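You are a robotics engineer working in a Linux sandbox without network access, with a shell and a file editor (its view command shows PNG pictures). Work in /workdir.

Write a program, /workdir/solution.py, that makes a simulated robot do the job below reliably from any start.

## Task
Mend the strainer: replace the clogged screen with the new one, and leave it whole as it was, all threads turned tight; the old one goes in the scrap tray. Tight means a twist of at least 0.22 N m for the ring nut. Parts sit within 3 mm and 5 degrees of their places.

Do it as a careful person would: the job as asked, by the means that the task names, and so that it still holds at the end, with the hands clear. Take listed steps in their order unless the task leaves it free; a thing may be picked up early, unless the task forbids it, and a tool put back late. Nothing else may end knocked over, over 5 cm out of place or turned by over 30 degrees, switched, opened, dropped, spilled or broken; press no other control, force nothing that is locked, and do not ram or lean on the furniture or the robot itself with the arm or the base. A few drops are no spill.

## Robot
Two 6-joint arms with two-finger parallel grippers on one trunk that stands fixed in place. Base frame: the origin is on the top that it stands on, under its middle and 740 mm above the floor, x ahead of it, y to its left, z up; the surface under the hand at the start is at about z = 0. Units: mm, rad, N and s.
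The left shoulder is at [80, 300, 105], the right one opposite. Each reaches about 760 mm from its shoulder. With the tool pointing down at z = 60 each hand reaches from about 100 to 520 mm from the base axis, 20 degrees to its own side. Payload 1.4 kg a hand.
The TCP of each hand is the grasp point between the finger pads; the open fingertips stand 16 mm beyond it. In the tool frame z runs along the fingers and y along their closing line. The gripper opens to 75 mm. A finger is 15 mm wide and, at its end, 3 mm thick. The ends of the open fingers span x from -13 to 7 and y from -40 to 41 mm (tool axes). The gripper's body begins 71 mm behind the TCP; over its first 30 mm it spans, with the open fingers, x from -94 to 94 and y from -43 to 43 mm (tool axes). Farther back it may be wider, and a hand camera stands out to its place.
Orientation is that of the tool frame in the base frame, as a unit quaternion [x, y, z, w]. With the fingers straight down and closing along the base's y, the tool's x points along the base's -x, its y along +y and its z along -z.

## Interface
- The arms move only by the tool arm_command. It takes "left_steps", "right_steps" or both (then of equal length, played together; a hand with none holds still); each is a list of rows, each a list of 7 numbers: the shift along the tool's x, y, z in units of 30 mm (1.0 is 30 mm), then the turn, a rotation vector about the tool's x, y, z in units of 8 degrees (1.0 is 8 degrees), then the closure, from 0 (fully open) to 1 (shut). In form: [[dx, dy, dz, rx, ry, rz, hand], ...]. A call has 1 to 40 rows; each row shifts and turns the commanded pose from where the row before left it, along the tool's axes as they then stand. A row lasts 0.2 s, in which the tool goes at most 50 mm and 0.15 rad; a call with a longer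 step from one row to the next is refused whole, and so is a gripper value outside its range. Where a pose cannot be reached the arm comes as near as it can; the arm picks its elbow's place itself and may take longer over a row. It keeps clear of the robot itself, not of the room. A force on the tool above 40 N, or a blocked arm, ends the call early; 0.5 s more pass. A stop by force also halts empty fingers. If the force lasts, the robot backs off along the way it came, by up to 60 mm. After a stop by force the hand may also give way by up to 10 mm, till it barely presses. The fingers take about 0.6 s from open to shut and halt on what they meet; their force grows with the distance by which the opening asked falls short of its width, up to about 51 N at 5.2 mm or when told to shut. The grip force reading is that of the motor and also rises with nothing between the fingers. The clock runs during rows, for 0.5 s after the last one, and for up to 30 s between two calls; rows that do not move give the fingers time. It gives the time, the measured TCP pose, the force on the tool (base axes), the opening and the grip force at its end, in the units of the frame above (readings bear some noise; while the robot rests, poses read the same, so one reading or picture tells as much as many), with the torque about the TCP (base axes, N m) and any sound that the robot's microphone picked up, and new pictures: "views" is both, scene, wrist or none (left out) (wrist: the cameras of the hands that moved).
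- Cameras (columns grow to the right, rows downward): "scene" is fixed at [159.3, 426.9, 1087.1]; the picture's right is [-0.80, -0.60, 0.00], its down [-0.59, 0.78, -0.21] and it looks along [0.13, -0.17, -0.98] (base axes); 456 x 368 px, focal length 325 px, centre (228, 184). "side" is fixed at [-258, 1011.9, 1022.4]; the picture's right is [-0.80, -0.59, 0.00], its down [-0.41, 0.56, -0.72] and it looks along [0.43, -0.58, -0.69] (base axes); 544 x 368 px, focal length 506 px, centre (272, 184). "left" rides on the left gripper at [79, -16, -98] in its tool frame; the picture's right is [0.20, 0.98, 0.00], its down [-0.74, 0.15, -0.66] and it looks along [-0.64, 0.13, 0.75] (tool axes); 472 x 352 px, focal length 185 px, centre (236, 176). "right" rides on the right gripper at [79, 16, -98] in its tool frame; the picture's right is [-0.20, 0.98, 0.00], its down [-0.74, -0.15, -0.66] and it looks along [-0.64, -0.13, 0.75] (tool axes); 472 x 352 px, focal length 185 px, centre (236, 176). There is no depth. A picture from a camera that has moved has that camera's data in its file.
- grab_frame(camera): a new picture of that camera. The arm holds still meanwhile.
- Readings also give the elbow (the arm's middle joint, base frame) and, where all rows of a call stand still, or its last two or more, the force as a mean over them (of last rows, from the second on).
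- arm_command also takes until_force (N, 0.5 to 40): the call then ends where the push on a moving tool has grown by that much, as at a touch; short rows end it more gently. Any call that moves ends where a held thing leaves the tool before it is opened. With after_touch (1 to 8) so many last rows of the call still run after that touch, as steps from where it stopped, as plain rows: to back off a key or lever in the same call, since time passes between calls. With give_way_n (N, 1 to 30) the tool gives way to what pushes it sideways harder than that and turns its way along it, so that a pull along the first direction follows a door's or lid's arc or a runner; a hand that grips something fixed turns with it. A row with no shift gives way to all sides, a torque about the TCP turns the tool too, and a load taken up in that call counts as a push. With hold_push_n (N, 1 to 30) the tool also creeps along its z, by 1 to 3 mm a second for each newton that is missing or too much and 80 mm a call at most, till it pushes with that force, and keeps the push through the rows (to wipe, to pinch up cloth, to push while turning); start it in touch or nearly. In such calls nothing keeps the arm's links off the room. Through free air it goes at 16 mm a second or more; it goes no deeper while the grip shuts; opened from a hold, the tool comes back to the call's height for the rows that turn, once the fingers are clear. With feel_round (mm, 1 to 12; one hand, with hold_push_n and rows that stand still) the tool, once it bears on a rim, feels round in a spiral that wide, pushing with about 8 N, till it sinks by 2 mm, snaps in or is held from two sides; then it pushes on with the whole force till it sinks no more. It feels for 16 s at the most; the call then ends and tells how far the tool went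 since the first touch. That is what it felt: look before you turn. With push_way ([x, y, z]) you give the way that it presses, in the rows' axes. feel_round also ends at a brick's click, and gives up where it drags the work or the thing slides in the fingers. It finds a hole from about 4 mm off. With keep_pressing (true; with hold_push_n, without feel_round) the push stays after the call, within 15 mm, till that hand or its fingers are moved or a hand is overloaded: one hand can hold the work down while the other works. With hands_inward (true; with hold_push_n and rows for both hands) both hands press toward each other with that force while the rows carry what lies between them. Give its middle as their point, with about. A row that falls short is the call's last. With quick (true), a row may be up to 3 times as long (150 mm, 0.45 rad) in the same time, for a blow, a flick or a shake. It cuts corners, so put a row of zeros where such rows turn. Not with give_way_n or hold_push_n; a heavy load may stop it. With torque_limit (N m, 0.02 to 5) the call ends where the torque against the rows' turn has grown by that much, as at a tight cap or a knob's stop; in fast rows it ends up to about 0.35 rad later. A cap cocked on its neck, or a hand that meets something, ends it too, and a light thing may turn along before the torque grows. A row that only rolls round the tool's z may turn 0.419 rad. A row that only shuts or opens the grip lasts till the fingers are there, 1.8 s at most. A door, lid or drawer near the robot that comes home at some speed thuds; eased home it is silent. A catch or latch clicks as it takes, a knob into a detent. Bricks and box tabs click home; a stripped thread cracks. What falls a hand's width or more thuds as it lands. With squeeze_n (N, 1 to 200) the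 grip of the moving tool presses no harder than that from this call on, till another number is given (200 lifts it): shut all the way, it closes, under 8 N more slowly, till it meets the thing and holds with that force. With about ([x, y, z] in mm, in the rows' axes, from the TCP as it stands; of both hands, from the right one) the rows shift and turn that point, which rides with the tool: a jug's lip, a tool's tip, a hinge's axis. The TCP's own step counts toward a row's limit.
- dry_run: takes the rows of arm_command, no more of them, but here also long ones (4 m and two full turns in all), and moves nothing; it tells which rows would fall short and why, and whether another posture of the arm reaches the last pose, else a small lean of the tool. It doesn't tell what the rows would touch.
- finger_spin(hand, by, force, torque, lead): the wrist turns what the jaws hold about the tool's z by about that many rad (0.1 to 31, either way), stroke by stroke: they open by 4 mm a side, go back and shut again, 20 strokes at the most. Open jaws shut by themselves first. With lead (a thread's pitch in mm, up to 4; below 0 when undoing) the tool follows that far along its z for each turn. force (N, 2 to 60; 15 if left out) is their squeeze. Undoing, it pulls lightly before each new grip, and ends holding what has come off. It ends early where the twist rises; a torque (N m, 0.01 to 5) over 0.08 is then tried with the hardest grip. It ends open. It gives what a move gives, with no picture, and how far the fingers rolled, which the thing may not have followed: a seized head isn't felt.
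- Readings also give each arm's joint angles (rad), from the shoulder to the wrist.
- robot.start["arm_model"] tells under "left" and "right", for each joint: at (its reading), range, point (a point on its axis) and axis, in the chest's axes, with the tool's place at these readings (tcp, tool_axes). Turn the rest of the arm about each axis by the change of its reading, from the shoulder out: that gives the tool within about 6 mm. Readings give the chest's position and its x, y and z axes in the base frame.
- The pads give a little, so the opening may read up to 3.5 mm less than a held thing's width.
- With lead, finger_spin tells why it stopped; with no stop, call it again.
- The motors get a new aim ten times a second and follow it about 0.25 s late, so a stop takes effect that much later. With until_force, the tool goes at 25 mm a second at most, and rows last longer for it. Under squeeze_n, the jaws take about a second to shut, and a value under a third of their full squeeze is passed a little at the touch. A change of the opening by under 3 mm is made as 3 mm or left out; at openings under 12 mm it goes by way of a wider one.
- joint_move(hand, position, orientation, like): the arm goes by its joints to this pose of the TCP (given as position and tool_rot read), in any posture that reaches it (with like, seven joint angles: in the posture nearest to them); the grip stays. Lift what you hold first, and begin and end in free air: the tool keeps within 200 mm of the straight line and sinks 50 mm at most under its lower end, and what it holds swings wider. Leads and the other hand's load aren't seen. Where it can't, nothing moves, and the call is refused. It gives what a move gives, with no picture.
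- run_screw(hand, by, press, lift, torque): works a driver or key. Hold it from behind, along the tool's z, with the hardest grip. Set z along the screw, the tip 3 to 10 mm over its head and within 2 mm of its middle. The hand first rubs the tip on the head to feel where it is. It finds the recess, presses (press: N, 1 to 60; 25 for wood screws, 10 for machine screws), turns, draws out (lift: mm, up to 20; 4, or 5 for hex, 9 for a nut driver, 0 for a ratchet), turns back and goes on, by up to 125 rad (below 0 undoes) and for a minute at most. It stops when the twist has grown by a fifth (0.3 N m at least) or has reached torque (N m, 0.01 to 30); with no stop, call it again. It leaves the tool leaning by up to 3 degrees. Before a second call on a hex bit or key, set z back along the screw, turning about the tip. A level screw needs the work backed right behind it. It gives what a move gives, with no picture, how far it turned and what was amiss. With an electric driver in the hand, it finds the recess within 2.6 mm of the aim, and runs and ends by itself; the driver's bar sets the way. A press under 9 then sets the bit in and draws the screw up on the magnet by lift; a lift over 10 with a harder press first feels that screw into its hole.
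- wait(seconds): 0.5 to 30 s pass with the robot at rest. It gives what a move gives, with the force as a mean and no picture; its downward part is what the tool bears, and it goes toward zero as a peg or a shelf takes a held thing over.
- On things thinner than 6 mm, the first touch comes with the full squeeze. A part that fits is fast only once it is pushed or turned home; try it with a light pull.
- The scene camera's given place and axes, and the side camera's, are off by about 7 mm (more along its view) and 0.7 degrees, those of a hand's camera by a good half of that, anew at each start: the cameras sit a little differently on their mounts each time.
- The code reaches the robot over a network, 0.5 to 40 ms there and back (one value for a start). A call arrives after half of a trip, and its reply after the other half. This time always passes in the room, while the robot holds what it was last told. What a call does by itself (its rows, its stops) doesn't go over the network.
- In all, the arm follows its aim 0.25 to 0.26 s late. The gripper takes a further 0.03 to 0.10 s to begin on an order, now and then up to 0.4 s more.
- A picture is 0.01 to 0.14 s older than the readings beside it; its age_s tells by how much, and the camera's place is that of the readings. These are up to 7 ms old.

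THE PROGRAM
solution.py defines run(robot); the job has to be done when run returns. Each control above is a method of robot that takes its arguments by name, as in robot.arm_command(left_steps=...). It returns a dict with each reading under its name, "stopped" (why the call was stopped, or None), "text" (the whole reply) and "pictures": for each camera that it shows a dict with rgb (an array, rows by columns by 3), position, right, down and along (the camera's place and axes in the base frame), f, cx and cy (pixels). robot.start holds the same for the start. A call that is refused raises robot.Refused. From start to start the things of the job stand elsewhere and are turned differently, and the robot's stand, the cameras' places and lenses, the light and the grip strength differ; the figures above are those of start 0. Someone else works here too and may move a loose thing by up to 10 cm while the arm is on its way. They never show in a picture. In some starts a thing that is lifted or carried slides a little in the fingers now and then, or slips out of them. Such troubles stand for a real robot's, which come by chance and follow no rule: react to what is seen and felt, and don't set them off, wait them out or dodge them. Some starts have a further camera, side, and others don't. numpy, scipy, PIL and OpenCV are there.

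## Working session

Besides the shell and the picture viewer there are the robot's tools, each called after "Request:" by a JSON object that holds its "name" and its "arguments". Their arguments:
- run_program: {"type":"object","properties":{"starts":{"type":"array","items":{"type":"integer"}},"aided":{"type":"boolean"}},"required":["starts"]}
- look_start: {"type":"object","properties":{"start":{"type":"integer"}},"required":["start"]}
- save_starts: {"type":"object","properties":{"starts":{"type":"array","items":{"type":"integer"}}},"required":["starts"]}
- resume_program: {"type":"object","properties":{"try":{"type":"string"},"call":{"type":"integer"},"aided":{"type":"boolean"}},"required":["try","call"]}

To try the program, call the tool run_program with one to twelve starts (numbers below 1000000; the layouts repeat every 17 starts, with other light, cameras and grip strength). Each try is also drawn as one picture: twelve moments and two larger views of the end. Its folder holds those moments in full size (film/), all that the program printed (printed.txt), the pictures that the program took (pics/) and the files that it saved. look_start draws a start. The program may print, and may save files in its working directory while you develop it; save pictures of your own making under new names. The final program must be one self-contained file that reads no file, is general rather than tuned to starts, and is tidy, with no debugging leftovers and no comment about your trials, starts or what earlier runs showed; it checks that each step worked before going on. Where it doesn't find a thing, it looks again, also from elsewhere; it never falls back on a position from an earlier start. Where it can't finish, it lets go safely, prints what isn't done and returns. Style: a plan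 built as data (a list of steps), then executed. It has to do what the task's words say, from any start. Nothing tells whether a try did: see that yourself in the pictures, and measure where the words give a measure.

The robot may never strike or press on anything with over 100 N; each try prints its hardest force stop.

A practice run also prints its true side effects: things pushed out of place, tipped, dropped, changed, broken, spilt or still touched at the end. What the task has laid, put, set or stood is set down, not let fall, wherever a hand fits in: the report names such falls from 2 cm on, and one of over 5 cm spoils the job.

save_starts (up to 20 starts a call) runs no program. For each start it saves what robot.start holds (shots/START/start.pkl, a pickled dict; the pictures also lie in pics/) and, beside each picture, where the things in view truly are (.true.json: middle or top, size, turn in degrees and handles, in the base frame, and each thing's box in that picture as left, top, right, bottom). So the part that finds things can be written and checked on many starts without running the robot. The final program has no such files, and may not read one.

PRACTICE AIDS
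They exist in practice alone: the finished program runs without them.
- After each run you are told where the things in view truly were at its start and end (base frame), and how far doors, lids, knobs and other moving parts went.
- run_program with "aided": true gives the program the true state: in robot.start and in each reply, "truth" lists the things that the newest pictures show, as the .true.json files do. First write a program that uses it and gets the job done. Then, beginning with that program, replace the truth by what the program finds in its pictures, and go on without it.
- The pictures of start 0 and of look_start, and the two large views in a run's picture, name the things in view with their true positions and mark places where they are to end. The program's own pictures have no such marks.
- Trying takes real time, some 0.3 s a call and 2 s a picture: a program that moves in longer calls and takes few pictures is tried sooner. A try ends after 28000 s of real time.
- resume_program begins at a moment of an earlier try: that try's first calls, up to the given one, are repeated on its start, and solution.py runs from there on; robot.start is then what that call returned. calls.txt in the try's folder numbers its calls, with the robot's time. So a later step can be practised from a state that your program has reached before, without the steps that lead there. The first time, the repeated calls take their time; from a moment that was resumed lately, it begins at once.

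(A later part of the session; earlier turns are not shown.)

View /workdir/runs/012_start2/film.png

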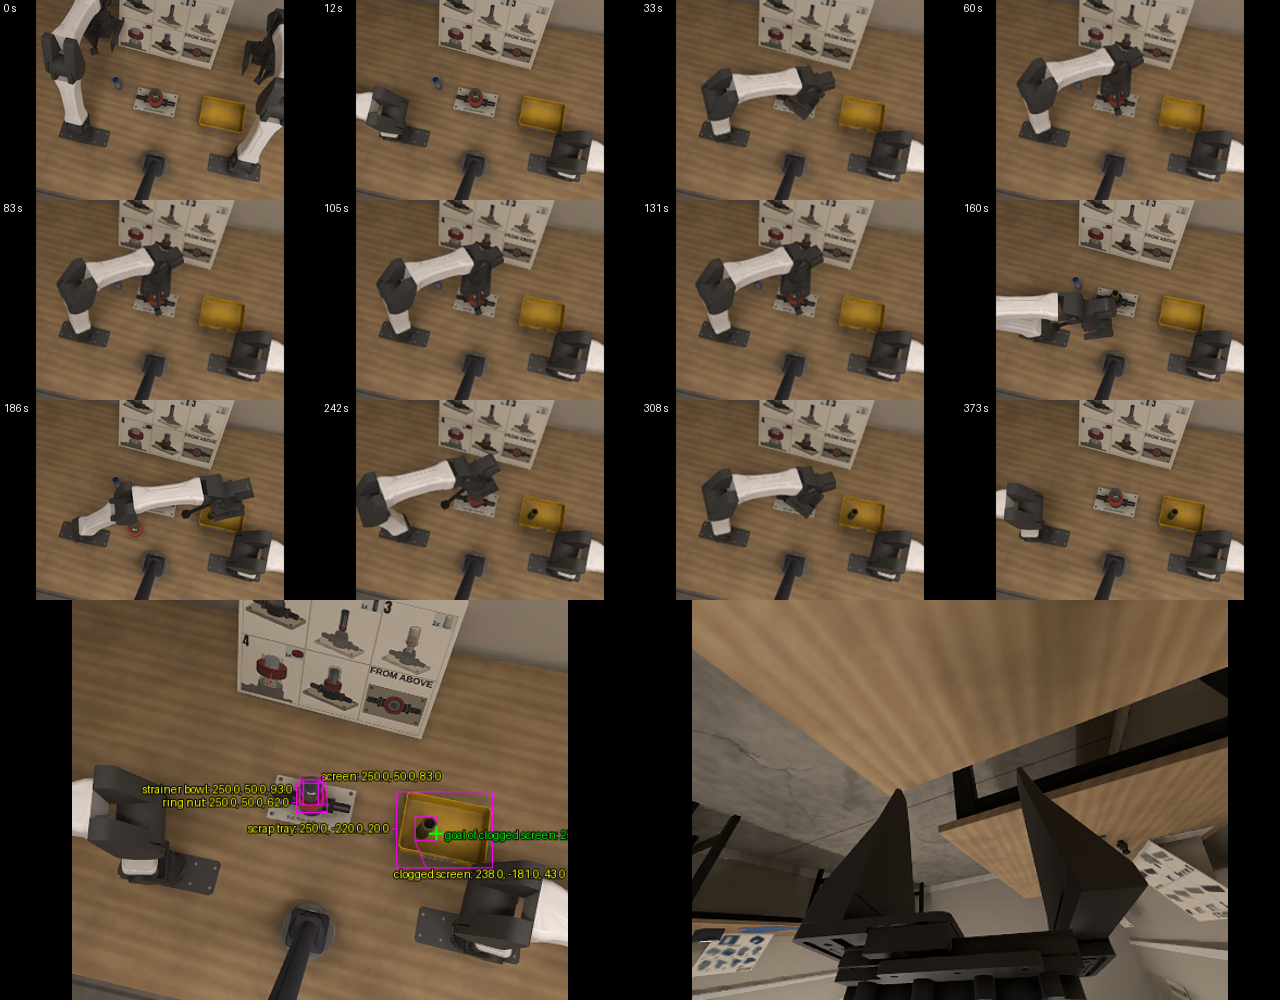

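```bash
cd /workdir; ls runs; ls runs/012_start2; cut -c1-200 runs/012_start2/log.txt | head -230
```

```text
002_start2
003_start2
003_start4
003_start5
003_start7
003_start8
003_start9
004_start2
005_start2
006_start2
007_start2
008_start2
009_start2
012_start2
calls.txt
film
film.png
log.pkl
log.txt
pics
printed.txt
solution.py
> survey
 1 look scene scre[285, 219, 39] y-17 t0 stra[250, 50, 93] y-90 t0 ring[250, 50, 62] y-90 t0 clog[250, 50, 83] y-90 t0 scra[250, -220, 20] y-90 t0
 > step_aside left
  2 t2 n5 P [382.1 296.6 199.6] lag [-0.9  0.2 -0.4] F [1.9, -0.3, 1.6] Tz -0.01 gap 75.1 
  > travel [ 24.6 497.  200. ] R
   3 t6 n20 P [ 24.6 497.9 201.1] lag [0.  0.9 1.1] F [1.2, 0.6, 0.9] Tz 0.01 gap 75.1 
 > step_aside right
  4 t8 n5 P [ 383.1 -296.5  199.5] lag [-0.  -0.3 -0.5] F [0.7, -0.5, 1.5] Tz -0.01 gap 75.1 
  > travel [  24.6 -496.6  200. ] R
   5 t12 n20 P [  23.4 -497.6  198.4] lag [-1.2 -1.  -1.6] F [0.6, 0.4, 0.8] Tz 0.01 gap 75.1 
 6 look scene scre[285, 219, 39] y-17 t0 stra[250, 50, 93] y-90 t0 ring[250, 50, 62] y-90 t0 clog[250, 50, 83] y-90 t0 scra[250, -220, 20] y-90 t0
< survey None {bowl:strainer[255.9  37.2  58. ][ 0.   0.  57.3],clogged screen:strainer[255.9  37.2  44. ][ 0.   0.  57.3],new screen:table[295.4 206.1   0. ][ 0.   0.  57.3]}
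> calibrate
 > travel [229.   73.3 205. ] R
  7 t19 n30 P [229.1  76.8 205. ] lag [ 0.1  3.5 -0. ] F [-0.2, 1.5, -1.8] Tz 0.02 gap 75.1 
 > first_sight
  8 look left scre[285, 219, 39] y-17 t0 stra[250, 50, 93] y-90 t0 ring[250, 50, 62] y-90 t0 clog[250, 50, 83] y-90 t0 scra[250, -220, 20] y-90 t0
  > sight 72.00 view [  4.6 -14.2  10.1   0.    0.    0. ]
     cam [19.4 -6.3 -4.2 13.2 -7.4 -3.6] {plate:(74,1.00),red:(58,0.94)}
  < sight view 
 < first_sight True 
 9 t22 n8 P [241.4  42.1 172.8] lag [-0.2  1.5  0.8] F [-0.2, 1.6, -0.1] Tz -0.08 gap 75.1 
 > sight 72.00
  10 look left scre[285, 219, 39] y-17 t0 stra[250, 50, 93] y-90 t0 ring[250, 50, 62] y-90 t0 clog[250, 50, 83] y-90 t0 scra[250, -220, 20] y-90 t0
    cam [ 0.7 -0.8 -0.   1.2 -0.7  1.6] {plate:(84,1.00),red:(59,0.97)}
 < sight view 
 11 t25 n13 P [256.4  52.4 171.8] lag [-0.3  0.5 -0.2] F [-1.3, 0.6, -1.0] Tz 0.04 gap 75.1 
 > sight 72.00
  12 look left scre[285, 219, 39] y-17 t0 stra[250, 50, 93] y-90 t0 ring[250, 50, 62] y-90 t0 clog[250, 50, 83] y-90 t0 scra[250, -220, 20] y-90 t0
    cam [ 0.6  0.  -0.  -1.  -1.6  0.8] {plate:(69,1.00),red:(52,0.85)}
 < sight view 
 13 t27 n7 P [247.1  49.5 171.6] lag [ 0.   0.5 -0.4] F [2.2, -1.4, 0.0] Tz -0.03 gap 75.1 
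 > sight 72.00
  14 look left scre[285, 219, 39] y-17 t0 stra[250, 50, 93] y-90 t0 ring[250, 50, 62] y-90 t0 clog[250, 50, 83] y-90 t0 scra[250, -220, 20] y-90 t0
    cam [ 0.5  0.1  0.2  0.5 -0.3 -0. ] {plate:(73,1.00),red:(56,0.92)}
 < sight view 
> undo_nut
 > keep_track
  15 look scene scre[285, 219, 39] y-17 t0 stra[250, 50, 93] y-90 t0 ring[250, 50, 62] y-90 t0 clog[250, 50, 83] y-90 t0 scra[250, -220, 20] y-90 t0
 > come_over_strainer
  > travel [255.9  37.2 165. ] R
   16 t28 n4 P [256.6  37.7 165. ] lag [0.7 0.4 0. ] F [0.6, -0.5, 0.5] Tz 0.04 gap 75.1 
 > nut_top
  > seated_height bowl
   > sight
    17 look left scre[285, 219, 39] y-17 t0 stra[250, 50, 93] y-90 t0 ring[250, 50, 62] y-90 t0 clog[250, 50, 83] y-90 t0 scra[250, -220, 20] y-90 t0
      cam [-0.5  0.  -0.3  0.2  0.   0.1] {plate:(56,0.98)}
   < sight view 
     part [255.8  37.3  51.8] [-0.   0.  57.3] (57,0.95)
     part [255.8  37.3  51.8] [-0.   0.  57.3] (57,0.95)
     part [255.8  37.3  51.8] [-0.   0.  57.3] (57,0.95)
     part [255.9  37.2  66.1] [ 0.  -0.  57.3] (29,0.48)
     part [255.9  37.2  66.8] [-0.  -0.  57.3] (32,0.53)
  < seated_height 51.81 
 < nut_top 71.81 
 > reach_nut 71.81 -1.10
  18 t30 n4 P [256.1  37.7 114.2] lag [0.3 0.5 2.4] F [0.4, -2.3, 2.3] Tz 0.06 gap 75.1 
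  > sight
   19 look left scre[285, 219, 39] y-17 t0 stra[250, 50, 93] y-90 t0 ring[250, 50, 62] y-90 t0 clog[250, 50, 83] y-90 t0 scra[250, -220, 20] y-90 t0
     cam [-0.4 -0.  -0.2  1.2  0.1 -0.1] {plate:(68,1.00)}
  < sight view 
  20 t33 n11 P [255.9  37.8  69.8] lag [0.1 0.6 1. ] F [-0.3, -0.7, 0.4] Tz 0.06 gap 75.1 
 21 t34 n1 P [255.7  38.   69.4] lag [-0.1  0.8  0.6] F [-0.9, -0.4, 1.1] Tz 0.13 gap 56.8 
 22 t38 n19 P [253.9  37.7  69.6] lag [-2.   0.5 -0.1] F [0.3, 1.1, 0.0] Tz -0.06 gap 56.8 
 23 t39 n1 P [254.7  38.5  69. ] lag [-1.2  1.3 -0.8] F [0.1, 0.0, 0.0] Tz -0.02 gap 74.8 
 24 t44 n18 P [256.9  37.7  68.7] lag [ 1.1  0.5 -1. ] F [2.3, -3.9, 0.6] Tz 0.04 gap 74.8 
 25 t45 n1 P [255.9  38.2  68.6] lag [ 0.1  1.  -1.1] F [1.4, -2.2, 1.4] Tz 0.04 gap 56.8 
 26 t50 n19 P [253.4  38.   68.8] lag [-2.5  0.8 -1.9] F [0.5, 0.1, 0.2] Tz -0.02 gap 56.8 
 27 t50 n1 P [254.   38.3  68.3] lag [-1.9  1.1 -2.4] F [1.2, -0.9, -0.7] Tz -0.05 gap 74.8 
 28 t55 n18 P [257.   38.7  70. ] lag [ 1.2  1.5 -0.6] F [1.6, -2.2, 0.9] Tz 0.03 gap 74.8 
 29 t56 n1 P [256.5  39.1  70.2] lag [ 0.7  1.9 -0.4] F [1.5, -1.5, 0.7] Tz 0.04 gap 57.4 
 30 t60 n19 P [252.6  37.6  70.6] lag [-3.3  0.5 -1. ] F [-0.2, -0.8, -0.5] Tz -0.06 gap 57.1 
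 31 t61 n1 P [253.6  37.9  71. ] lag [-2.3  0.7 -0.5] F [1.0, -0.8, 0.3] Tz -0.04 gap 75.1 
 32 t66 n18 P [256.3  37.9  71.1] lag [ 0.5  0.6 -0.4] F [0.2, -0.6, 0.5] Tz 0.03 gap 75.1 
 33 t67 n1 P [256.2  39.1  71.5] lag [0.4 1.8 0. ] F [0.2, -0.8, -0.1] Tz 0.06 gap 57.1 
 34 t72 n19 P [252.6  37.7  71.9] lag [-3.3  0.4 -0.5] F [0.0, 0.0, -0.8] Tz -0.08 gap 56.8 
 35 t72 n1 P [253.2  38.1  73.8] lag [-2.7  0.8  1.4] F [-0.3, -0.1, 0.9] Tz -0.01 gap 74.8 
 36 t77 n18 P [256.2  39.1  71.7] lag [ 0.4  1.8 -0.7] F [0.8, -1.0, 0.6] Tz 0.03 gap 74.8 
 37 t78 n1 P [256.4  39.4  72.2] lag [ 0.6  2.1 -0.1] F [1.4, -1.3, 0.5] Tz 0.06 gap 57.1 
 38 t83 n19 P [252.2  37.6  72.4] lag [-3.7  0.4 -0.9] F [1.4, -0.7, 0.5] Tz -0.1 gap 57.1 
 39 t84 n1 P [253.7  38.3  71.9] lag [-2.2  1.  -1.4] F [1.1, -2.1, -0.1] Tz -0.04 gap 75.1 
 40 t88 n18 P [257.1  39.3  72.9] lag [ 1.4  2.1 -0.4] F [1.8, -3.2, 1.6] Tz 0.05 gap 75.1 
 41 t89 n1 P [256.3  39.5  73. ] lag [ 0.5  2.2 -0.3] F [1.5, -0.9, 0.3] Tz 0.05 gap 57.1 
 42 t94 n19 P [252.4  37.9  73. ] lag [-3.5  0.7 -1.2] F [0.6, 0.8, 0.0] Tz -0.06 gap 56.8 
 43 t95 n1 P [253.7  38.5  72.6] lag [-2.2  1.3 -1.6] F [0.1, 0.4, -0.6] Tz -0.01 gap 74.8 
 44 t99 n18 P [256.9  38.2  74.9] lag [1.2 1.  0.9] F [0.6, -2.5, -0.3] Tz 0.06 gap 74.8 
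 45 t100 n1 P [256.3  39.2  75.1] lag [0.5 2.  1. ] F [1.2, -0.9, -0.9] Tz 0.05 gap 57.1 
 46 t105 n19 P [253.3  37.8  75.1] lag [-2.6  0.6  0.1] F [0.1, -1.9, 0.0] Tz -0.03 gap 57.1 
 47 t106 n1 P [254.6  37.5  74.7] lag [-1.3  0.3 -0.3] F [-0.1, -1.3, 0.4] Tz -0.05 gap 75.1 
 48 t110 n18 P [256.3  38.7  75.3] lag [0.5 1.5 0.3] F [1.1, -2.5, 1.2] Tz 0.06 gap 75.1 
 49 t111 n1 P [256.1  39.1  75.6] lag [0.3 1.9 0.6] F [0.4, 0.2, 0.4] Tz 0.06 gap 56.8 
 50 t116 n19 P [252.7  37.7  75.8] lag [-3.2  0.5 -0.2] F [-0.5, 0.8, -0.7] Tz -0.07 gap 56.8 
 > nut_lifts
  51 t117 n3 P [251.7  38.6  76.6] lag [ -4.2   1.4 -12.5] F [-3.4, 3.0, -9.9] Tz -0.02 gap 56.8 
  52 t118 n3 P [252.7  37.5  76.2] lag [-3.2  0.3  0.2] F [1.1, -0.8, 0.2] Tz -0.06 gap 56.8 
 < nut_lifts False 
 53 t119 n1 P [254.4  37.3  75.5] lag [-1.5  0.1 -0.4] F [-0.9, 0.2, -1.4] Tz -0.03 gap 74.8 
 54 t123 n18 P [257.1  39.1  76.6] lag [1.3 1.9 0.7] F [1.6, -1.2, 1.0] Tz 0.03 gap 74.8 
 55 t124 n1 P [256.6  39.8  76.4] lag [0.9 2.6 0.5] F [0.5, -1.2, 0.8] Tz 0.06 gap 57.1 
 56 t129 n19 P [252.7  37.5  77.1] lag [-3.2  0.3  0.4] F [0.3, -1.3, -1.7] Tz 0.04 gap 57.1 
 > nut_lifts
  57 t130 n3 P [253.9  38.4  87.8] lag [-2.   1.4 -1.9] F [-0.5, -0.7, -1.2] Tz -0.03 gap 57.1 
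  58 t131 n3 P [253.7  37.8  80.1] lag [-2.2  0.7  3.5] F [-0.4, -0.5, 1.3] Tz -0.05 gap 57.1 
 < nut_lifts True 
 > leave_nut
  59 t132 n1 P [255.3  38.7  79. ] lag [-0.6  1.6  2.3] F [-0.3, -0.2, 0.1] Tz -0.01 gap 75.1 
  60 t135 n11 P [256.3  40.1 112.2] lag [0.5 2.9 0.2] F [0.8, -0.7, 0.1] Tz 0.01 gap 75.1 
  61 t136 n3 P [256.6  40.4 158.7] lag [ 0.8  3.2 -1.6] F [0.8, 0.4, -2.3] Tz 0.03 gap 75.1 
> bring bowl table
 > keep_track
  62 look scene scre[285, 219, 39] y-17 t0 stra[250, 50, 93] y-90 t0 ring[250, 50, 70] y-54 t0 clog[250, 50, 83] y-90 t0 scra[250, -220, 20] y-90 t0
 > free_place bowl (0.35,0.45,0.25)
 < free_place [125.9  87.2   0. ] 
 > take_out bowl [125.9  87.2   0. ]
  > choose_grip bowl [255.9  37.2  58. ] [125.9  87.2   0. ]
  < choose_grip (0.35,0) 
  > travel [255.9  37.2 160. ] R
   63 t138 n4 P [257.   39.7 160.8] lag [1.2 2.5 0.6] F [0.6, -1.9, 1.4] Tz 0.03 gap 75.1 
  > sight
   64 look left scre[285, 219, 39] y-17 t0 stra[250, 50, 93] y-90 t0 ring[250, 50, 70] y-54 t0 clog[250, 50, 83] y-90 t0 scra[250, -220, 20] y-90 t0
     cam [-0.1 -0.1 -0.2  0.3  0.1  0. ] {plate:(53,1.00)}
  < sight view 
  65 t139 n4 P [257.6  37.9 111.4] lag [1.8 0.7 2.4] F [0.4, -0.4, 1.6] Tz 0.0 gap 75.1 
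  66 t140 n1 P [256.2  39.1 108.9] lag [1.7 2.4 1.8] F [1.4, -0.5, 0.7] Tz -0.03 gap 75.1 
  67 t140 n1 P [256.5  38.  108.4] lag [2.2 2.7 1.3] F [0.2, -0.1, 0.5] Tz 0.06 gap 75.1 
  > close_on bowl
   68 t142 n1 P [255.6  37.  108.4] lag [1.3 1.7 1.3] F [0.8, -0.3, 0.1] Tz 0.0 gap 40.0 
  < close_on None {bowl:hand[17.3  0.  47.3][-19.6  -0.  -53.8]}
  69 t145 n8 P [255.5  39.5 130.4] lag [-0.3  2.2 -2.8] F [0.4, -0.1, -1.5] Tz 0.01 gap 40.0 
  70 t147 n8 P [256.6  38.8 198. ] lag [ 0.8  1.6 -1.1] F [0.0, 0.9, -2.4] Tz -0.02 gap 40.0 
 < take_out None {bowl:hand[17.3  0.  47.3][-19.6  -0.  -53.8]}
 > park bowl
  > free_place bowl (0.35)
  < free_place [125.9  87.2   0. ] 
  > travel [125.9  87.2  90.4] R
   71 t150 n12 P [124.9  89.9  90.5] lag [-1.   2.7  0.1] F [1.7, -0.9, 0.2] Tz 0.0 gap 40.0 
  72 look left scre[285, 219, 39] y-17 t0 stra[120, 106, 73] y-110 t1 ring[120, 106, 41] y-73 t1 clog[250, 50, 83] y-90 t0 scra[250, -220, 20] y-90 t0
  > measure_hold view
     part [17.9 -0.5 52.7] [-17.9  -0.2 -54.4] (58,0.95)
  < measure_hold None {bowl:hand[16.1 -0.6 47. ][-17.9  -0.2 -54.4]}
  73 t151 n2 P [125.4  90.5  69. ] lag [-1.1  3.7  1.3] F [0.0, 0.5, -0.3] Tz 0.0 gap 40.0 
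  > lower [125.9  87.2   0. ]
   74 t152 n2 P [126.1  87.   64.8] lag [-1.2  2.3  1.2] F [0.1, 0.7, 0.1] Tz 0.03 gap 40.0 
   75 t153 n2 P [126.4  87.   61. ] lag [-1.2  2.3  1.4] F [-1.2, -0.5, 0.3] Tz 0.04 gap 40.0 
   76 t154 n2 P [126.4  86.4  57.6] lag [-1.3  1.7  2. ] F [0.0, 0.3, 1.1] Tz -0.03 gap 40.0 
   77 t154 n2 P [126.4  86.8  54. ] lag [-1.4  1.9  2.4] F [-0.2, -0.3, 0.8] Tz -0.01 gap 40.0 
   78 t155 n2 P [126.9  86.6  53.4] lag [-1.   1.6  5.8] F [-0.8, 0.9, 4.0] Tz 0.01 gap 40.0 
   79 t156 n2 P [126.5  86.4  53.2] lag [-1.2  1.2  9.6] F [-0.1, 0.2, 8.7] Tz 0.05 gap 40.0 
  < lower 3.54 
  > release table
   80 t157 n2 P [126.8  86.5  53.5] lag [-0.9  1.3  1.3] F [-0.3, 0.6, -0.5] Tz 0.02 gap 40.0 
   81 t159 n1 P [126.9  86.6  53.5] lag [-0.8  1.4  1.3] F [0.3, -0.1, 0.2] Tz 0.0 gap 74.8 
   82 t160 n6 P [126.6  87.9 108.4] lag [0.3 1.5 0.2] F [-0.1, -0.4, -0.9] Tz -0.02 gap 74.8 
  < release None {bowl:table[125.3  86.7   0. ][ 0.   0.  57.3]}
 < park None {bowl:table[125.3  86.7   0. ][ 0.   0.  57.3]}
< bring None {bowl:table[125.3  86.7   0. ][ 0.   0.  57.3]}
> bring clogged screen tray
 > keep_track
  83 look scene scre[285, 219, 39] y-17 t0 stra[121, 105, 35] y-110 t0 ring[121, 104, 10] y-73 t0 clog[250, 50, 83] y-90 t0 scra[250, -220, 20] y-90 t0
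 > tray_place
 < tray_place [ 242.6 -196.4    4. ] 
 > take_out clogged screen [ 242.6 -196.4    4. ]
  > choose_grip clogged screen [255.9  37.2  44. ] [ 242.6 -196.4    4. ]
  < choose_grip (0.45,0) 
  > travel [255.9  37.2 160. ] R
   84 t163 n9 P [255.3  39.8 160.3] lag [-0.5  2.6  0.1] F [-0.2, 1.0, -1.6] Tz 0.03 gap 74.8 
  > sight
   85 look left scre[285, 219, 39] y-17 t0 stra[121, 105, 35] y-110 t0 ring[121, 104, 10] y-73 t0 clog[250, 50, 83] y-90 t0 scra[250, -220, 20] y-90 t0
     cam [-0.   0.6 -1.3 -0.2 -0.1  0.3] {plate:(44,1.00)}
  < sight view 
  86 t164 n4 P [256.3  37.6 105.9] lag [0.5 0.5 2.9] F [-0.5, -0.1, 1.6] Tz -0.01 gap 74.8 
  87 t165 n1 P [255.7  37.3 103.2] lag [0.2 0.3 2.5] F [-0.6, 2.3, -1.9] Tz -0.06 gap 74.8 
  > close_on clogged screen
   88 t168 n1 P [257.2  37.3 101.2] lag [1.7 0.3 0.5] F [0.8, -0.6, 0.1] Tz 0.0 gap 27.0 
  < close_on None {clogged screen:hand[25.4 -0.  51.2][-24.8  -0.  -51.6]}
  89 t170 n8 P [255.5  38.6 125.5] lag [-0.3  1.3 -1.6] F [0.4, 0.2, -1.6] Tz -0.01 gap 27.0 
  90 t171 n4 P [255.4  38.6 146.7] lag [-0.4  1.3 -1.4] F [0.2, 0.4, -2.5] Tz -0.05 gap 27.0 
 < take_out None {clogged screen:hand[25.4 -0.  51.2][-24.8  -0.  -51.6]}
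 > discard clogged screen
  > tray_place
  < tray_place [ 242.6 -196.4    4. ] 
  > travel [ 242.8 -197.   121.2] R
   91 t175 n13 P [ 244.5 -197.   123.2] lag [1.8 0.1 2. ] F [0.4, -2.7, 1.6] Tz 0.01 gap 27.0 
  > keep_track
   92 look scene scre[285, 219, 39] y-17 t0 stra[121, 105, 35] y-110 t0 ring[121, 104, 10] y-73 t0 clog[241, -183, 101] y-106 t1 scra[250, -220, 20] y-90 t0
  93 look left scre[285, 219, 39] y-17 t0 stra[121, 105, 35] y-110 t0 ring[121, 104, 10] y-73 t0 clog[241, -183, 101] y-106 t1 scra[250, -220, 20] y-90 t0
  94 t176 n3 P [ 242.8 -195.4   84.6] lag [ 0.   1.6 -2.8] F [-1.4, 4.1, -1.1] Tz 0.01 gap 27.0 
  > lower [ 242.6 -196.4    4. ]
   95 t177 n2 P [ 243.  -195.9   82.2] lag [ 0.1  2.  -1.2] F [0.0, -1.5, 0.0] Tz 0.01 gap 27.0 
   96 t178 n2 P [ 243.4 -197.1   79.2] lag [ 0.7  1.5 -0.1] F [0.8, -2.8, 0.6] Tz -0.02 gap 27.0 
   97 t179 n2 P [ 243.1 -195.9   72.9] lag [ 0.7  2.5 -2.5] F [1.0, -3.2, 1.4] Tz 0.03 gap 27.0 
   98 t180 n2 P [ 242.8 -197.4   69.8] lag [ 0.6  1.6 -1.5] F [0.4, -1.9, 1.1] Tz -0.02 gap 27.0 
   99 t181 n2 P [ 243.  -197.    65.8] lag [ 0.7  1.7 -1.5] F [1.8, -4.1, 0.5] Tz -0.02 gap 27.0 
   100 t182 n2 P [ 242.9 -198.3   65.7] lag [0.8 0.4 2.5] F [1.9, -4.2, 2.6] Tz 0.01 gap 27.0 
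   101 t182 n2 P [ 242.8 -197.8   65.4] lag [0.6 0.1 6.3] F [0.6, -0.9, 2.7] Tz 0.01 gap 27.0 
  < lower 8.21 
  > release tray 55
   102 t183 n1 P [ 242.6 -195.4   65.7] lag [0.4 2.5 1.2] F [-1.3, 3.7, -1.9] Tz 0.05 gap 27.0 
   103 t184 n1 P [ 242.4 -195.3   65.8] lag [0.2 2.6 1.3] F [-0.7, 2.6, -0.4] Tz 0.01 gap 55.1 
   104 t186 n6 P [ 243.2 -195.7  123. ] lag [0.4 2.2 3.6] F [-0.9, 3.7, -1.6] Tz -0.01 gap 55.1 
  < release None {clogged screen:tray[ 242.5 -197.6    0. ][ 0.   0.  57.3]}
 < discard None {clogged screen:tray[ 242.5 -197.6    0. ][ 0.   0.  57.3]}
< bring None {clogged screen:tray[ 242.5 -197.6    0. ][ 0.   0.  57.3]}
> bring new screen strainer
 > keep_track
  105 look scene scre[285, 219, 39] y-17 t0 stra[121, 105, 35] y-110 t0 ring[121, 104, 10] y-73 t0 clog[238, -181, 43] y-107 t0 scra[250, -220, 20] y-90 t0
 > pick_up new screen [255.9  37.2  44. ]
  > choose_grip new screen [295.4 206.1   0. ] [255.9  37.2  44. ]
  < choose_grip (0.35,0) 
  > travel [295.4 206.1 134. ] R
   106 t191 n20 P [297.1 207.  135.6] lag [1.8 1.  1.5] F [1.1, -1.9, 0.6] Tz 0.0 gap 55.1 
  > spot new screen
   107 look left scre[285, 219, 39] y-17 t0 stra[121, 105, 35] y-110 t0 ring[121, 104, 10] y-73 t0 clog[238, -181, 43] y-107 t0 scra[250, -220, 20] y-90 t0
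     part [291.3 209.4   1.1] [-0.2 -0.3 57.3] (80,0.77)
     part [291.3 209.4   1.1] [-0.2 -0.3 57.3] (80,0.77)
     part [244.5 222.6  -0. ] [-0.   0.  57.3] (1,0.02)
  < spot True {new screen:table[291.3 209.4   1.1][ 0.   0.  57.3]}
  108 t192 n3 P [292.3 210.7 104.4] lag [1.1 1.4 2.2] F [1.1, -0.8, 1.2] Tz 0.07 gap 55.1 
  > spot new screen
   109 look left scre[285, 219, 39] y-17 t0 stra[121, 105, 35] y-110 t0 ring[121, 104, 10] y-73 t0 clog[238, -181, 43] y-107 t0 scra[250, -220, 20] y-90 t0
     part [291.7 209.    1.1] [-0.2 -0.4 57.3] (84,0.81)
     part [291.7 209.    1.1] [-0.2 -0.4 57.3] (84,0.81)
     part [240.  220.8  -0. ] [-0.   0.  57.3] (1,0.02)
  < spot True {new screen:table[291.7 209.    1.1][ 0.   0.  57.3]}
  110 t193 n3 P [293.8 210.2  64.3] lag [2.3 1.3 4.2] F [-1.8, -0.4, 1.7] Tz 0.03 gap 55.1 
  111 t194 n1 P [290.8 210.   59.6] lag [0.9 1.9 2.8] F [0.9, 0.4, 1.1] Tz -0.02 gap 55.1 
  > spot new screen
   112 look left scre[285, 219, 39] y-17 t0 stra[121, 105, 35] y-110 t0 ring[121, 104, 10] y-73 t0 clog[238, -181, 43] y-107 t0 scra[250, -220, 20] y-90 t0
     part [291.4 207.6   0.6] [ 0.  -0.4 57.3] (89,0.86)
     part [291.4 207.6   0.6] [ 0.  -0.4 57.3] (89,0.86)
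```

```bash
cd /workdir; tail -n +231 runs/012_start2/log.txt | grep -v " look " | cut -c1-190
```

```text
     part [228.1 223.4   0. ] [ 0.   0.  57.3] (0,0.00)
  < spot True {new screen:table[291.4 207.6   0.6][ 0.   0.  57.3]}
  113 t195 n1 P [290.8 207.6  59.7] lag [0.3 1.3 3.1] F [0.1, 0.6, 0.0] Tz -0.07 gap 55.1 
  > close_on new screen
   114 t196 n1 P [291.4 207.1  59.3] lag [0.9 0.8 2.7] F [0.6, -0.5, 1.3] Tz -0.01 gap 27.0 
  < close_on None {new screen:hand[20.3  0.  55.1][-19.7  -0.  -53.8]}
  115 t198 n5 P [291.5 209.   87.3] lag [ 0.1  1.4 -2.4] F [0.2, -1.0, -1.0] Tz 0.05 gap 27.0 
 < pick_up None {new screen:hand[20.3  0.  55.1][-19.7  -0.  -53.8]}
 > fit new screen
  > travel [256.   37.1 143.7] R
   116 t201 n11 P [257.1  40.2 144.9] lag [1.2 3.1 1.1] F [-0.6, 1.8, -0.9] Tz 0.06 gap 27.0 
  > aim_at_seat 85
   > sight
      cam [ 0.5 -0.2  1.   0.7  0.2  0.1] {plate:(60,0.95)}
   < sight view 
   > measure_hold view
      part [21.1 -0.2 54.4] [-20.3  -0.4 -53.6] (66,0.63)
      part [18.5 -0.1 61.4] [-16.8  -0.6 -54.8] (29,0.28)
      part [21.1 -0.2 54.4] [-20.3  -0.4 -53.6] (66,0.63)
      part [21.1 -0.2 54.4] [-20.3  -0.4 -53.6] (65,0.62)
      part [25.6 -0.3 62.9] [-21.3  -0.4 -53.2] (17,0.16)
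      part [17.3 -0.  64.7] [-14.8  -0.5 -55.3] (29,0.28)
      part [25.4 -0.2 63.7] [-20.9  -0.3 -53.4] (20,0.19)
      part [21.1 -0.2 54.4] [-20.4  -0.4 -53.6] (66,0.63)
      part [21.1 -0.2 54.3] [-20.3  -0.4 -53.6] (66,0.63)
   < measure_hold None {new screen:hand[21.1 -0.2 54.4][-20.3  -0.4 -53.6]}
   118 t202 n1 P [256.8  36.8 144.9] lag [1.4 2.2 2.7] F [2.3, -1.5, 1.6] Tz 0.01 gap 27.0 
  < aim_at_seat None {new screen:hand[21.1 -0.2 54.4][-20.3  -0.4 -53.6]}
  119 t203 n4 P [256.9  38.3 127.5] lag [0.7 1.3 1.1] F [0.3, -1.5, -0.3] Tz 0.04 gap 27.0 
  > aim_at_seat 68
   > sight
      cam [ 0.2  0.5 -1.1  0.2 -0.5  0. ] {plate:(59,0.97)}
   < sight view 
   > measure_hold view
      part [20.9 -0.3 54.4] [-20.1  -0.3 -53.6] (79,0.76)
   < measure_hold None {new screen:hand[20.9 -0.3 54.4][-20.1  -0.3 -53.6]}
  < aim_at_seat None {new screen:hand[20.9 -0.3 54.4][-20.1  -0.3 -53.6]}
  > lower [255.9  37.2  44. ]
   121 t204 n2 P [256.4  37.9 124.2] lag [0.6 1.8 1.9] F [0.3, -1.6, 2.0] Tz -0.02 gap 27.0 
   122 t205 n2 P [256.8  36.7 120.4] lag [1.  1.1 2.1] F [1.6, -2.7, 2.0] Tz -0.01 gap 27.0 
   123 t206 n2 P [256.3  37.2 116.1] lag [0.6 1.3 1.8] F [1.2, -1.0, 0.7] Tz -0.03 gap 27.0 
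   124 t207 n2 P [256.5  37.1 112.2] lag [0.7 1.2 1.9] F [-0.2, -0.9, 0.7] Tz 0.04 gap 27.0 
   125 t208 n2 P [255.8  37.7 110.5] lag [0.  1.8 4.2] F [1.2, -0.9, 1.7] Tz -0.02 gap 27.0 
   126 t209 n2 P [256.   37.5 104.9] lag [-0.2  1.9  2.7] F [0.9, -0.5, 0.5] Tz 0.0 gap 27.0 
   127 t210 n2 P [256.2  37.2 102.8] lag [-0.2  1.8  4.6] F [-0.1, -0.8, 3.1] Tz 0.04 gap 27.0 
   128 t211 n2 P [256.2  37.2 102.7] lag [-0.4  1.9  8.4] F [0.7, -0.1, 8.2] Tz 0.05 gap 27.0 
  < lower 44.40 
  129 t212 n3 P [255.8  36.7 102.1] lag [-0.8  1.4 16.2] F [-0.2, 1.0, 8.5] Tz 0.03 gap 27.0 
  > release strainer
   130 t213 n2 P [255.   37.1 105.2] lag [-1.7  1.8  3.9] F [-3.1, 3.7, -1.7] Tz -0.05 gap 27.0 
   131 t214 n1 P [255.3  36.9 103.1] lag [-1.3  1.6  1.6] F [-0.2, 0.9, -0.3] Tz -0.04 gap 75.1 
   132 t216 n6 P [255.7  38.3 155.1] lag [-0.   1.5 -1.2] F [-0.3, -1.2, 1.1] Tz -0.02 gap 75.1 
  < release None {new screen:strainer[255.9  37.2  44. ][ 0.   0.  57.3]}
  > come_over_strainer
   > travel [255.9  37.2 165. ] R
    133 t217 n5 P [255.7  39.  166.2] lag [-0.1  1.8  1.1] F [-1.1, 1.2, -0.3] Tz -0.06 gap 75.1 
  > seated_height new screen
   > sight
      cam [-0.1  0.   0.6  0.3  0.1 -0.1] {plate:(57,1.00)}
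   < sight view 
     part [255.8  37.3  44.1] [-0.1  0.1 57.3] (53,0.98)
     part [255.8  37.3  44.1] [-0.1  0.1 57.3] (53,0.98)
     part [255.8  37.3  44.1] [-0.1  0.1 57.3] (53,0.98)
     part [255.9  37.2  53.5] [ 0.   0.  57.3] (17,0.31)
     part [255.9  37.2  55.1] [ 0.  -0.  57.3] (11,0.20)
  < seated_height 44.14 
 < fit None {new screen:strainer[255.9  37.2  44. ][ 0.   0.  57.3]}
< bring None {new screen:strainer[255.9  37.2  44. ][ 0.   0.  57.3]}
> bring bowl strainer
 > keep_track
 > pick_up bowl [255.9  37.2  58. ]
  > choose_grip bowl [125.3  86.7   0. ] [255.9  37.2  58. ]
  < choose_grip (0.35,0) 
  > travel [125.3  86.7 126. ] R
   136 t220 n9 P [125.7  87.4 129.7] lag [0.6 0.7 3.7] F [0.4, -0.4, 0.7] Tz -0.01 gap 75.1 
  > spot bowl
     part [125.8  87.9   1. ] [-0.1  0.3 57.3] (54,0.90)
     part [125.8  87.9   1. ] [-0.1  0.3 57.3] (54,0.90)
  < spot True {bowl:table[125.8  87.9   1. ][ 0.   0.  57.3]}
  138 t221 n3 P [125.   88.9  98.5] lag [-0.8  1.   4.6] F [-0.5, -2.3, 0.6] Tz 0.0 gap 75.1 
  > spot bowl
     part [126.2  88.    1.6] [-0.1  0.3 57.3] (57,0.95)
     part [126.1  88.    1.6] [-0.1  0.3 57.3] (57,0.95)
  < spot True {bowl:table[126.2  88.    1.6][ 0.   0.  57.3]}
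  140 t222 n3 P [126.1  88.2  56.4] lag [0.1 0.3 3.9] F [-0.8, 0.8, 1.0] Tz 0.01 gap 75.1 
  141 t223 n1 P [126.3  89.   53.6] lag [0.2 1.3 4.1] F [1.0, -0.3, 1.5] Tz -0.02 gap 75.1 
  > spot bowl
     part [124.2  88.6   2.6] [-0.1  0.3 57.3] (60,0.98)
     part [124.2  88.5   2.5] [-0.1  0.3 57.3] (59,0.97)
  < spot True {bowl:table[124.2  88.6   2.6][ 0.   0.  57.3]}
  143 t224 n1 P [125.1  88.5  53.1] lag [0.5 1.2 3.5] F [0.6, -0.3, 0.0] Tz -0.04 gap 75.1 
  > close_on bowl
   144 t226 n1 P [125.   88.4  52.9] lag [0.5 1.1 3.4] F [0.8, 0.3, -0.5] Tz 0.02 gap 39.7 
  < close_on None {bowl:hand[17.5 -0.  47.2][-19.6   0.  -53.8]}
  145 t227 n5 P [125.1  91.8  83.3] lag [ 0.9  3.2 -0.6] F [0.0, 0.1, -0.9] Tz 0.0 gap 39.7 
 < pick_up None {bowl:hand[17.5 -0.  47.2][-19.6   0.  -53.8]}
 > fit bowl
  > travel [256.1  37.  190.3] R
   146 t230 n12 P [255.4  37.8 194.4] lag [-0.7  0.9  4.1] F [-0.6, -0.8, 0.3] Tz -0.04 gap 39.7 
  > aim_at_seat 140
   > sight
      cam [-0.6  0.7 -0.9 -0.2 -0.2  0.2] {plate:(44,0.98)}
   < sight view 
   > measure_hold view
      part [18.5 -0.2 52.5] [-18.    0.1 -54.4] (60,0.98)
   < measure_hold None {bowl:hand[16.6 -0.2 46.8][-18.    0.1 -54.4]}
   148 t231 n1 P [255.9  37.6 189. ] lag [-1.   1.7  2.2] F [-0.1, 1.7, -3.2] Tz -0.05 gap 39.7 
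   149 t232 n1 P [256.8  37.4 188.3] lag [-0.7  2.4  0.9] F [-0.7, 0.7, -0.1] Tz 0.01 gap 39.7 
   150 t232 n1 P [257.4  36.3 188.9] lag [0.1 2.  0.2] F [-1.2, 1.2, -2.1] Tz 0.01 gap 39.7 
  < aim_at_seat None {bowl:hand[16.6 -0.2 46.8][-18.    0.1 -54.4]}
  151 t235 n9 P [256.6  38.3 128.2] lag [0.  1.8 0.3] F [-0.1, -1.7, 0.4] Tz -0.03 gap 39.7 
  > aim_at_seat 78
   > sight
      cam [ 0.3  0.  -0.1  0.1 -0.2 -0.3] {plate:(56,1.00)}
   < sight view 
   > measure_hold view
      part [19.2 -0.2 51.5] [-18.8   0.1 -54.1] (61,1.00)
   < measure_hold None {bowl:hand[17.2 -0.2 45.8][-18.8   0.1 -54.1]}
   153 t236 n1 P [256.1  36.7 126.2] lag [-0.6  1.7 -0.2] F [2.7, -4.4, 1.1] Tz 0.06 gap 39.7 
  < aim_at_seat None {bowl:hand[17.2 -0.2 45.8][-18.8   0.1 -54.1]}
  > lower [255.9  37.2  58. ]
   154 t237 n2 P [256.1  36.6 123.1] lag [-1.   1.7  0.7] F [0.2, -0.6, 0.0] Tz 0.01 gap 39.7 
   155 t238 n2 P [257.4  36.3 119.8] lag [-0.1  1.5  1.4] F [-0.1, -1.8, 0.6] Tz 0.05 gap 39.7 
   156 t239 n2 P [256.9  36.5 115.5] lag [-0.3  1.6  1.2] F [0.7, 0.1, 0.4] Tz 0.0 gap 39.7 
   157 t240 n2 P [256.6  36.4 112.6] lag [-0.5  1.4  2.3] F [0.9, -0.9, 0.4] Tz 0.0 gap 39.7 
   158 t240 n2 P [256.9  37.1 108.6] lag [-0.3  2.1  2.2] F [-0.3, 0.0, 3.6] Tz 0.04 gap 39.7 
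   159 t242 n2 P [256.7  36.9 108.6] lag [-0.5  2.3  6.2] F [0.4, -1.3, 4.0] Tz 0.03 gap 39.7 
   160 t242 n2 P [256.3  36.7 108.3] lag [-0.9  2.4 10. ] F [-0.3, -1.7, 7.3] Tz 0.03 gap 39.7 
  < lower 59.36 
  161 t244 n3 P [256.3  36.7 107.5] lag [-0.9  2.4 17.5] F [0.1, 0.0, 11.8] Tz 0.01 gap 39.7 
  > release strainer
   162 t245 n3 P [256.5  36.8 109.4] lag [-0.7  2.5  2.7] F [-2.2, 2.3, -0.7] Tz 0.06 gap 39.7 
   163 t246 n1 P [257.   35.3 108. ] lag [-0.1  1.   1.2] F [-0.9, 1.3, -1.1] Tz -0.06 gap 74.8 
   164 t247 n6 P [257.3  37.2 161.5] lag [ 1.   0.5 -1.1] F [-3.4, 2.2, -2.9] Tz 0.04 gap 74.8 
  < release None {bowl:strainer[255.9  37.2  58. ][ 0.   0.  57.3]}
  > come_over_strainer
   > travel [255.9  37.2 165. ] R
    165 t249 n4 P [256.   38.1 165.6] lag [0.2 0.9 0.7] F [-1.0, 1.6, -0.9] Tz -0.02 gap 74.8 
  > seated_height bowl
   > sight
      cam [-0.1 -0.2  0.2  0.1  0.   0.1] {plate:(56,0.98)}
   < sight view 
     part [255.8  37.4  59.7] [-0.   0.  57.3] (57,0.95)
     part [255.8  37.4  59.7] [ 0.   0.  57.3] (57,0.95)
     part [255.8  37.4  59.7] [-0.   0.  57.3] (57,0.95)
     part [255.8  37.4  59.7] [ 0.   0.  57.3] (57,0.95)
     part [255.8  37.2  72.8] [ 0.  -0.  57.3] (26,0.43)
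  < seated_height 59.69 
 < fit None {bowl:strainer[255.9  37.2  58. ][ 0.   0.  57.3]}
< bring None {bowl:strainer[255.9  37.2  58. ][ 0.   0.  57.3]}
> tighten_nut
 > come_over_strainer
  > travel [255.9  37.2 165. ] R
   167 t250 n4 P [256.6  37.1 167.2] lag [ 0.9 -0.1  2.2] F [-0.5, 1.2, -1.5] Tz 0.02 gap 74.8 
 > nut_top
  > seated_height bowl
   > sight
      cam [ 0.1  0.1  0.1  0.2  0.2 -0. ] {plate:(56,0.98)}
   < sight view 
     part [255.7  37.3  59.8] [-0.  -0.  57.3] (59,0.98)
     part [255.7  37.3  59.8] [-0.  -0.  57.3] (59,0.98)
     part [255.7  37.3  59.8] [-0.   0.  57.3] (59,0.98)
     part [255.7  37.3  59.8] [-0.  -0.  57.3] (59,0.98)
     part [255.8  37.2  72.5] [ 0.  -0.  57.3] (25,0.42)
  < seated_height 59.83 
 < nut_top 79.83 
 > reach_nut 79.83 1.10
  169 t252 n4 P [256.6  36.9 116. ] lag [ 0.8 -0.2  4.1] F [1.6, -2.1, 2.3] Tz -0.02 gap 74.8 
  > sight
     cam [-0.1  0.4  0.7  0.5  0.6  0.2] {plate:(68,1.00)}
  < sight view 
  171 t254 n11 P [255.4  37.1  79.6] lag [-0.5 -0.1  2.7] F [0.0, 0.0, 0.3] Tz -0.04 gap 74.8 
 172 t256 n1 P [255.9  37.5  79.3] lag [0.  0.3 2.4] F [2.0, -2.9, 4.0] Tz -0.02 gap 57.1 
 173 t261 n19 P [255.4  37.6  78.2] lag [-0.5  0.5  4.2] F [1.6, -2.3, 3.3] Tz 0.03 gap 57.1 
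 174 t262 n1 P [255.4  37.7  78.1] lag [-0.5  0.6  4.1] F [1.1, -0.9, 0.4] Tz 0.03 gap 75.1 
 175 t266 n20 P [255.   37.6  77.2] lag [-0.9  0.4  1.2] F [2.1, -4.4, 1.3] Tz -0.01 gap 75.1 
 176 t268 n1 P [255.   37.9  77.4] lag [-0.9  0.7  1.3] F [-1.8, -0.2, 0.2] Tz 0.05 gap 57.1 
 177 t272 n19 P [255.9  38.4  76.1] lag [0.1 1.2 3.1] F [-0.4, -0.6, 1.2] Tz 0.12 gap 57.1 
 178 t273 n1 P [255.8  38.2  76.1] lag [0.1 1.  3.1] F [0.3, -0.7, 1.1] Tz 0.02 gap 75.1 
 179 t278 n20 P [255.9  38.3  76.2] lag [0.  1.1 1. ] F [-0.5, 1.0, -1.0] Tz -0.01 gap 75.1 
 180 t280 n1 P [255.9  38.   76.4] lag [0.  0.8 1.2] F [-0.6, -0.4, -0.6] Tz 0.0 gap 57.4 
 181 t284 n19 P [256.   38.2  75. ] lag [0.2 1.  2.7] F [-0.3, -1.1, 2.3] Tz 0.07 gap 57.4 
 182 t285 n1 P [255.9  37.9  75. ] lag [0.1 0.7 2.7] F [0.1, 0.2, 0.3] Tz 0.08 gap 75.1 
 183 t290 n20 P [256.2  37.2  75.6] lag [0.3 0.  1.3] F [1.1, -1.3, -0.4] Tz -0.03 gap 75.1 
 184 t292 n1 P [256.5  38.2  75.7] lag [0.6 1.  1.4] F [0.7, -2.3, 0.9] Tz 0.02 gap 56.8 
 185 t296 n19 P [255.3  37.6  74.7] lag [-0.5  0.4  3.5] F [1.1, -3.2, 2.1] Tz 0.07 gap 56.8 
 186 t297 n1 P [255.2  38.3  73.6] lag [-0.6  1.1  2.3] F [0.6, -1.1, 0.3] Tz 0.01 gap 74.8 
 187 t301 n20 P [256.   36.4  73.8] lag [ 0.2 -0.8  0.4] F [0.1, -1.8, 0.9] Tz -0.07 gap 74.8 
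 188 t303 n1 P [256.5  38.   73.8] lag [0.7 0.8 0.4] F [1.7, -2.8, 1.0] Tz -0.02 gap 57.4 
 189 t308 n19 P [255.3  37.5  72.3] lag [-0.5  0.4  1.8] F [0.5, -0.9, 0.1] Tz 0.13 gap 57.4 
 190 t309 n1 P [256.3  36.9  71.2] lag [ 0.5 -0.3  0.8] F [0.7, -1.7, 0.0] Tz 0.04 gap 75.1 
 191 t313 n20 P [254.9  38.   73.7] lag [-1.   0.8  1.1] F [0.9, -2.2, 1.1] Tz -0.02 gap 75.1 
 192 t315 n1 P [254.8  37.9  73.6] lag [-1.   0.7  1.1] F [0.2, 0.6, -0.1] Tz 0.02 gap 56.5 
 193 t320 n19 P [255.8  38.7  72.7] lag [-0.1  1.6  3. ] F [-0.4, 0.2, 0.8] Tz 0.11 gap 56.5 
 194 t320 n1 P [255.2  38.3  71.6] lag [-0.6  1.1  2. ] F [0.3, -1.7, 0.5] Tz 0.06 gap 74.5 
 195 t325 n20 P [255.6  36.8  71.7] lag [-0.2 -0.4  0.1] F [1.1, -2.2, 0.7] Tz -0.01 gap 74.5 
 196 t327 n1 P [255.5  37.9  71.8] lag [-0.3  0.7  0.1] F [0.5, 0.1, -0.5] Tz -0.04 gap 57.4 
 197 t332 n19 P [255.   37.5  70.5] lag [-0.9  0.3  1.7] F [3.5, -5.5, 1.4] Tz 0.1 gap 57.4 
 198 t332 n1 P [256.7  36.7  69.8] lag [ 0.9 -0.5  1. ] F [0.3, -0.6, 0.5] Tz 0.01 gap 75.1 
 199 t337 n20 P [255.7  37.9  71.6] lag [-0.1  0.7  0.9] F [0.3, -1.0, 0.8] Tz -0.02 gap 75.1 
 200 t339 n1 P [254.8  37.6  72.1] lag [-1.   0.4  1.4] F [0.9, -2.1, 0.0] Tz -0.06 gap 56.8 
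 201 t344 n19 P [255.4  38.   70.7] lag [-0.5  0.8  2.8] F [-1.6, 0.2, -0.2] Tz 0.11 gap 56.8 
 202 t344 n1 P [255.7  37.9  70.8] lag [-0.2  0.7  2.9] F [-0.3, -1.6, 0.0] Tz -0.02 gap 74.8 
 203 t349 n20 P [254.9  39.   70.5] lag [-1.   1.8  0.6] F [0.0, 0.6, -1.5] Tz -0.01 gap 74.8 
 204 t350 n1 P [255.2  37.7  71.2] lag [-0.6  0.5  1.4] F [-2.2, 3.4, 0.0] Tz 0.04 gap 57.4 
 205 t355 n19 P [255.6  40.4  70. ] lag [-0.2  3.1  2.9] F [1.5, 2.1, 0.2] Tz -0.2 gap 57.4 stopped in row 19 (left hand): the torque grew by the amount asked; the commanded pose is now the 
 > snug 0.11
  206 t356 n3 P [255.5  40.1  70.1] lag [-0.1 -0.3  0.1] F [-1.7, 2.0, 1.0] Tz -0.05 gap 57.1 
  207 t357 n3 P [255.4  39.8  70.2] lag [-0.2 -0.5  0.2] F [-0.5, -0.9, 0.0] Tz 0.17 gap 57.1 
  208 t358 n3 P [255.4  39.8  70.1] lag [-0.2 -0.5  0.1] F [-1.1, -1.1, -0.4] Tz 0.31 gap 57.1 
  209 t359 n3 P [255.4  39.8  70.1] lag [-0.2 -0.5  0.1] F [-0.9, -0.8, 0.7] Tz 0.47 gap 57.1 
  210 t360 n3 P [255.2  39.8  70.2] lag [-0.4 -0.5  0.2] F [-0.9, 0.1, 0.0] Tz 0.6 gap 57.1 
  211 t361 n2 P [255.2  39.8  70.2] lag [-0.4 -0.5  0.2] F [-1.3, -0.3, -0.3] Tz 0.58 gap 57.1 
 < snug True 
 > leave_nut
  212 t362 n1 P [256.4  38.8  70. ] lag [ 0.8 -1.5  0. ] F [0.5, -0.2, -0.3] Tz 0.04 gap 75.1 
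  213 t365 n12 P [254.2  35.  109.9] lag [-1.7 -2.3 -2. ] F [0.5, -1.4, 0.0] Tz 0.0 gap 75.1 
  214 t367 n4 P [255.7  34.8 159.5] lag [-0.1 -2.4 -0.5] F [0.7, -1.0, 2.2] Tz 0.0 gap 75.1 
 > nut_top
  > seated_height bowl
   > sight
      cam [-0.1  0.5 -0.5 -0.1 -0.2 -0.2] {plate:(58,1.00)}
   < sight view 
     part [255.9  37.5  52. ] [-0.   0.1 57.3] (55,0.92)
     part [255.9  37.5  52. ] [-0.   0.1 57.3] (55,0.92)
     part [255.8  37.4  52.2] [-0.   0.1 57.3] (56,0.93)
     part [255.9  37.3  66.9] [ 0.   0.  57.3] (28,0.47)
     part [255.9  37.3  67.1] [ 0.   0.  57.3] (28,0.47)
  < seated_height 52.22 
 < nut_top 72.22 
> stand_clear
 > step_aside left
  > travel [ 24.6 497.  200. ] R
   216 t374 n31 P [ 13.3 489.  198. ] lag [-11.9  -7.8  -1.8] F [1.3, -0.9, -0.8] Tz -0.02 gap 75.1 
```

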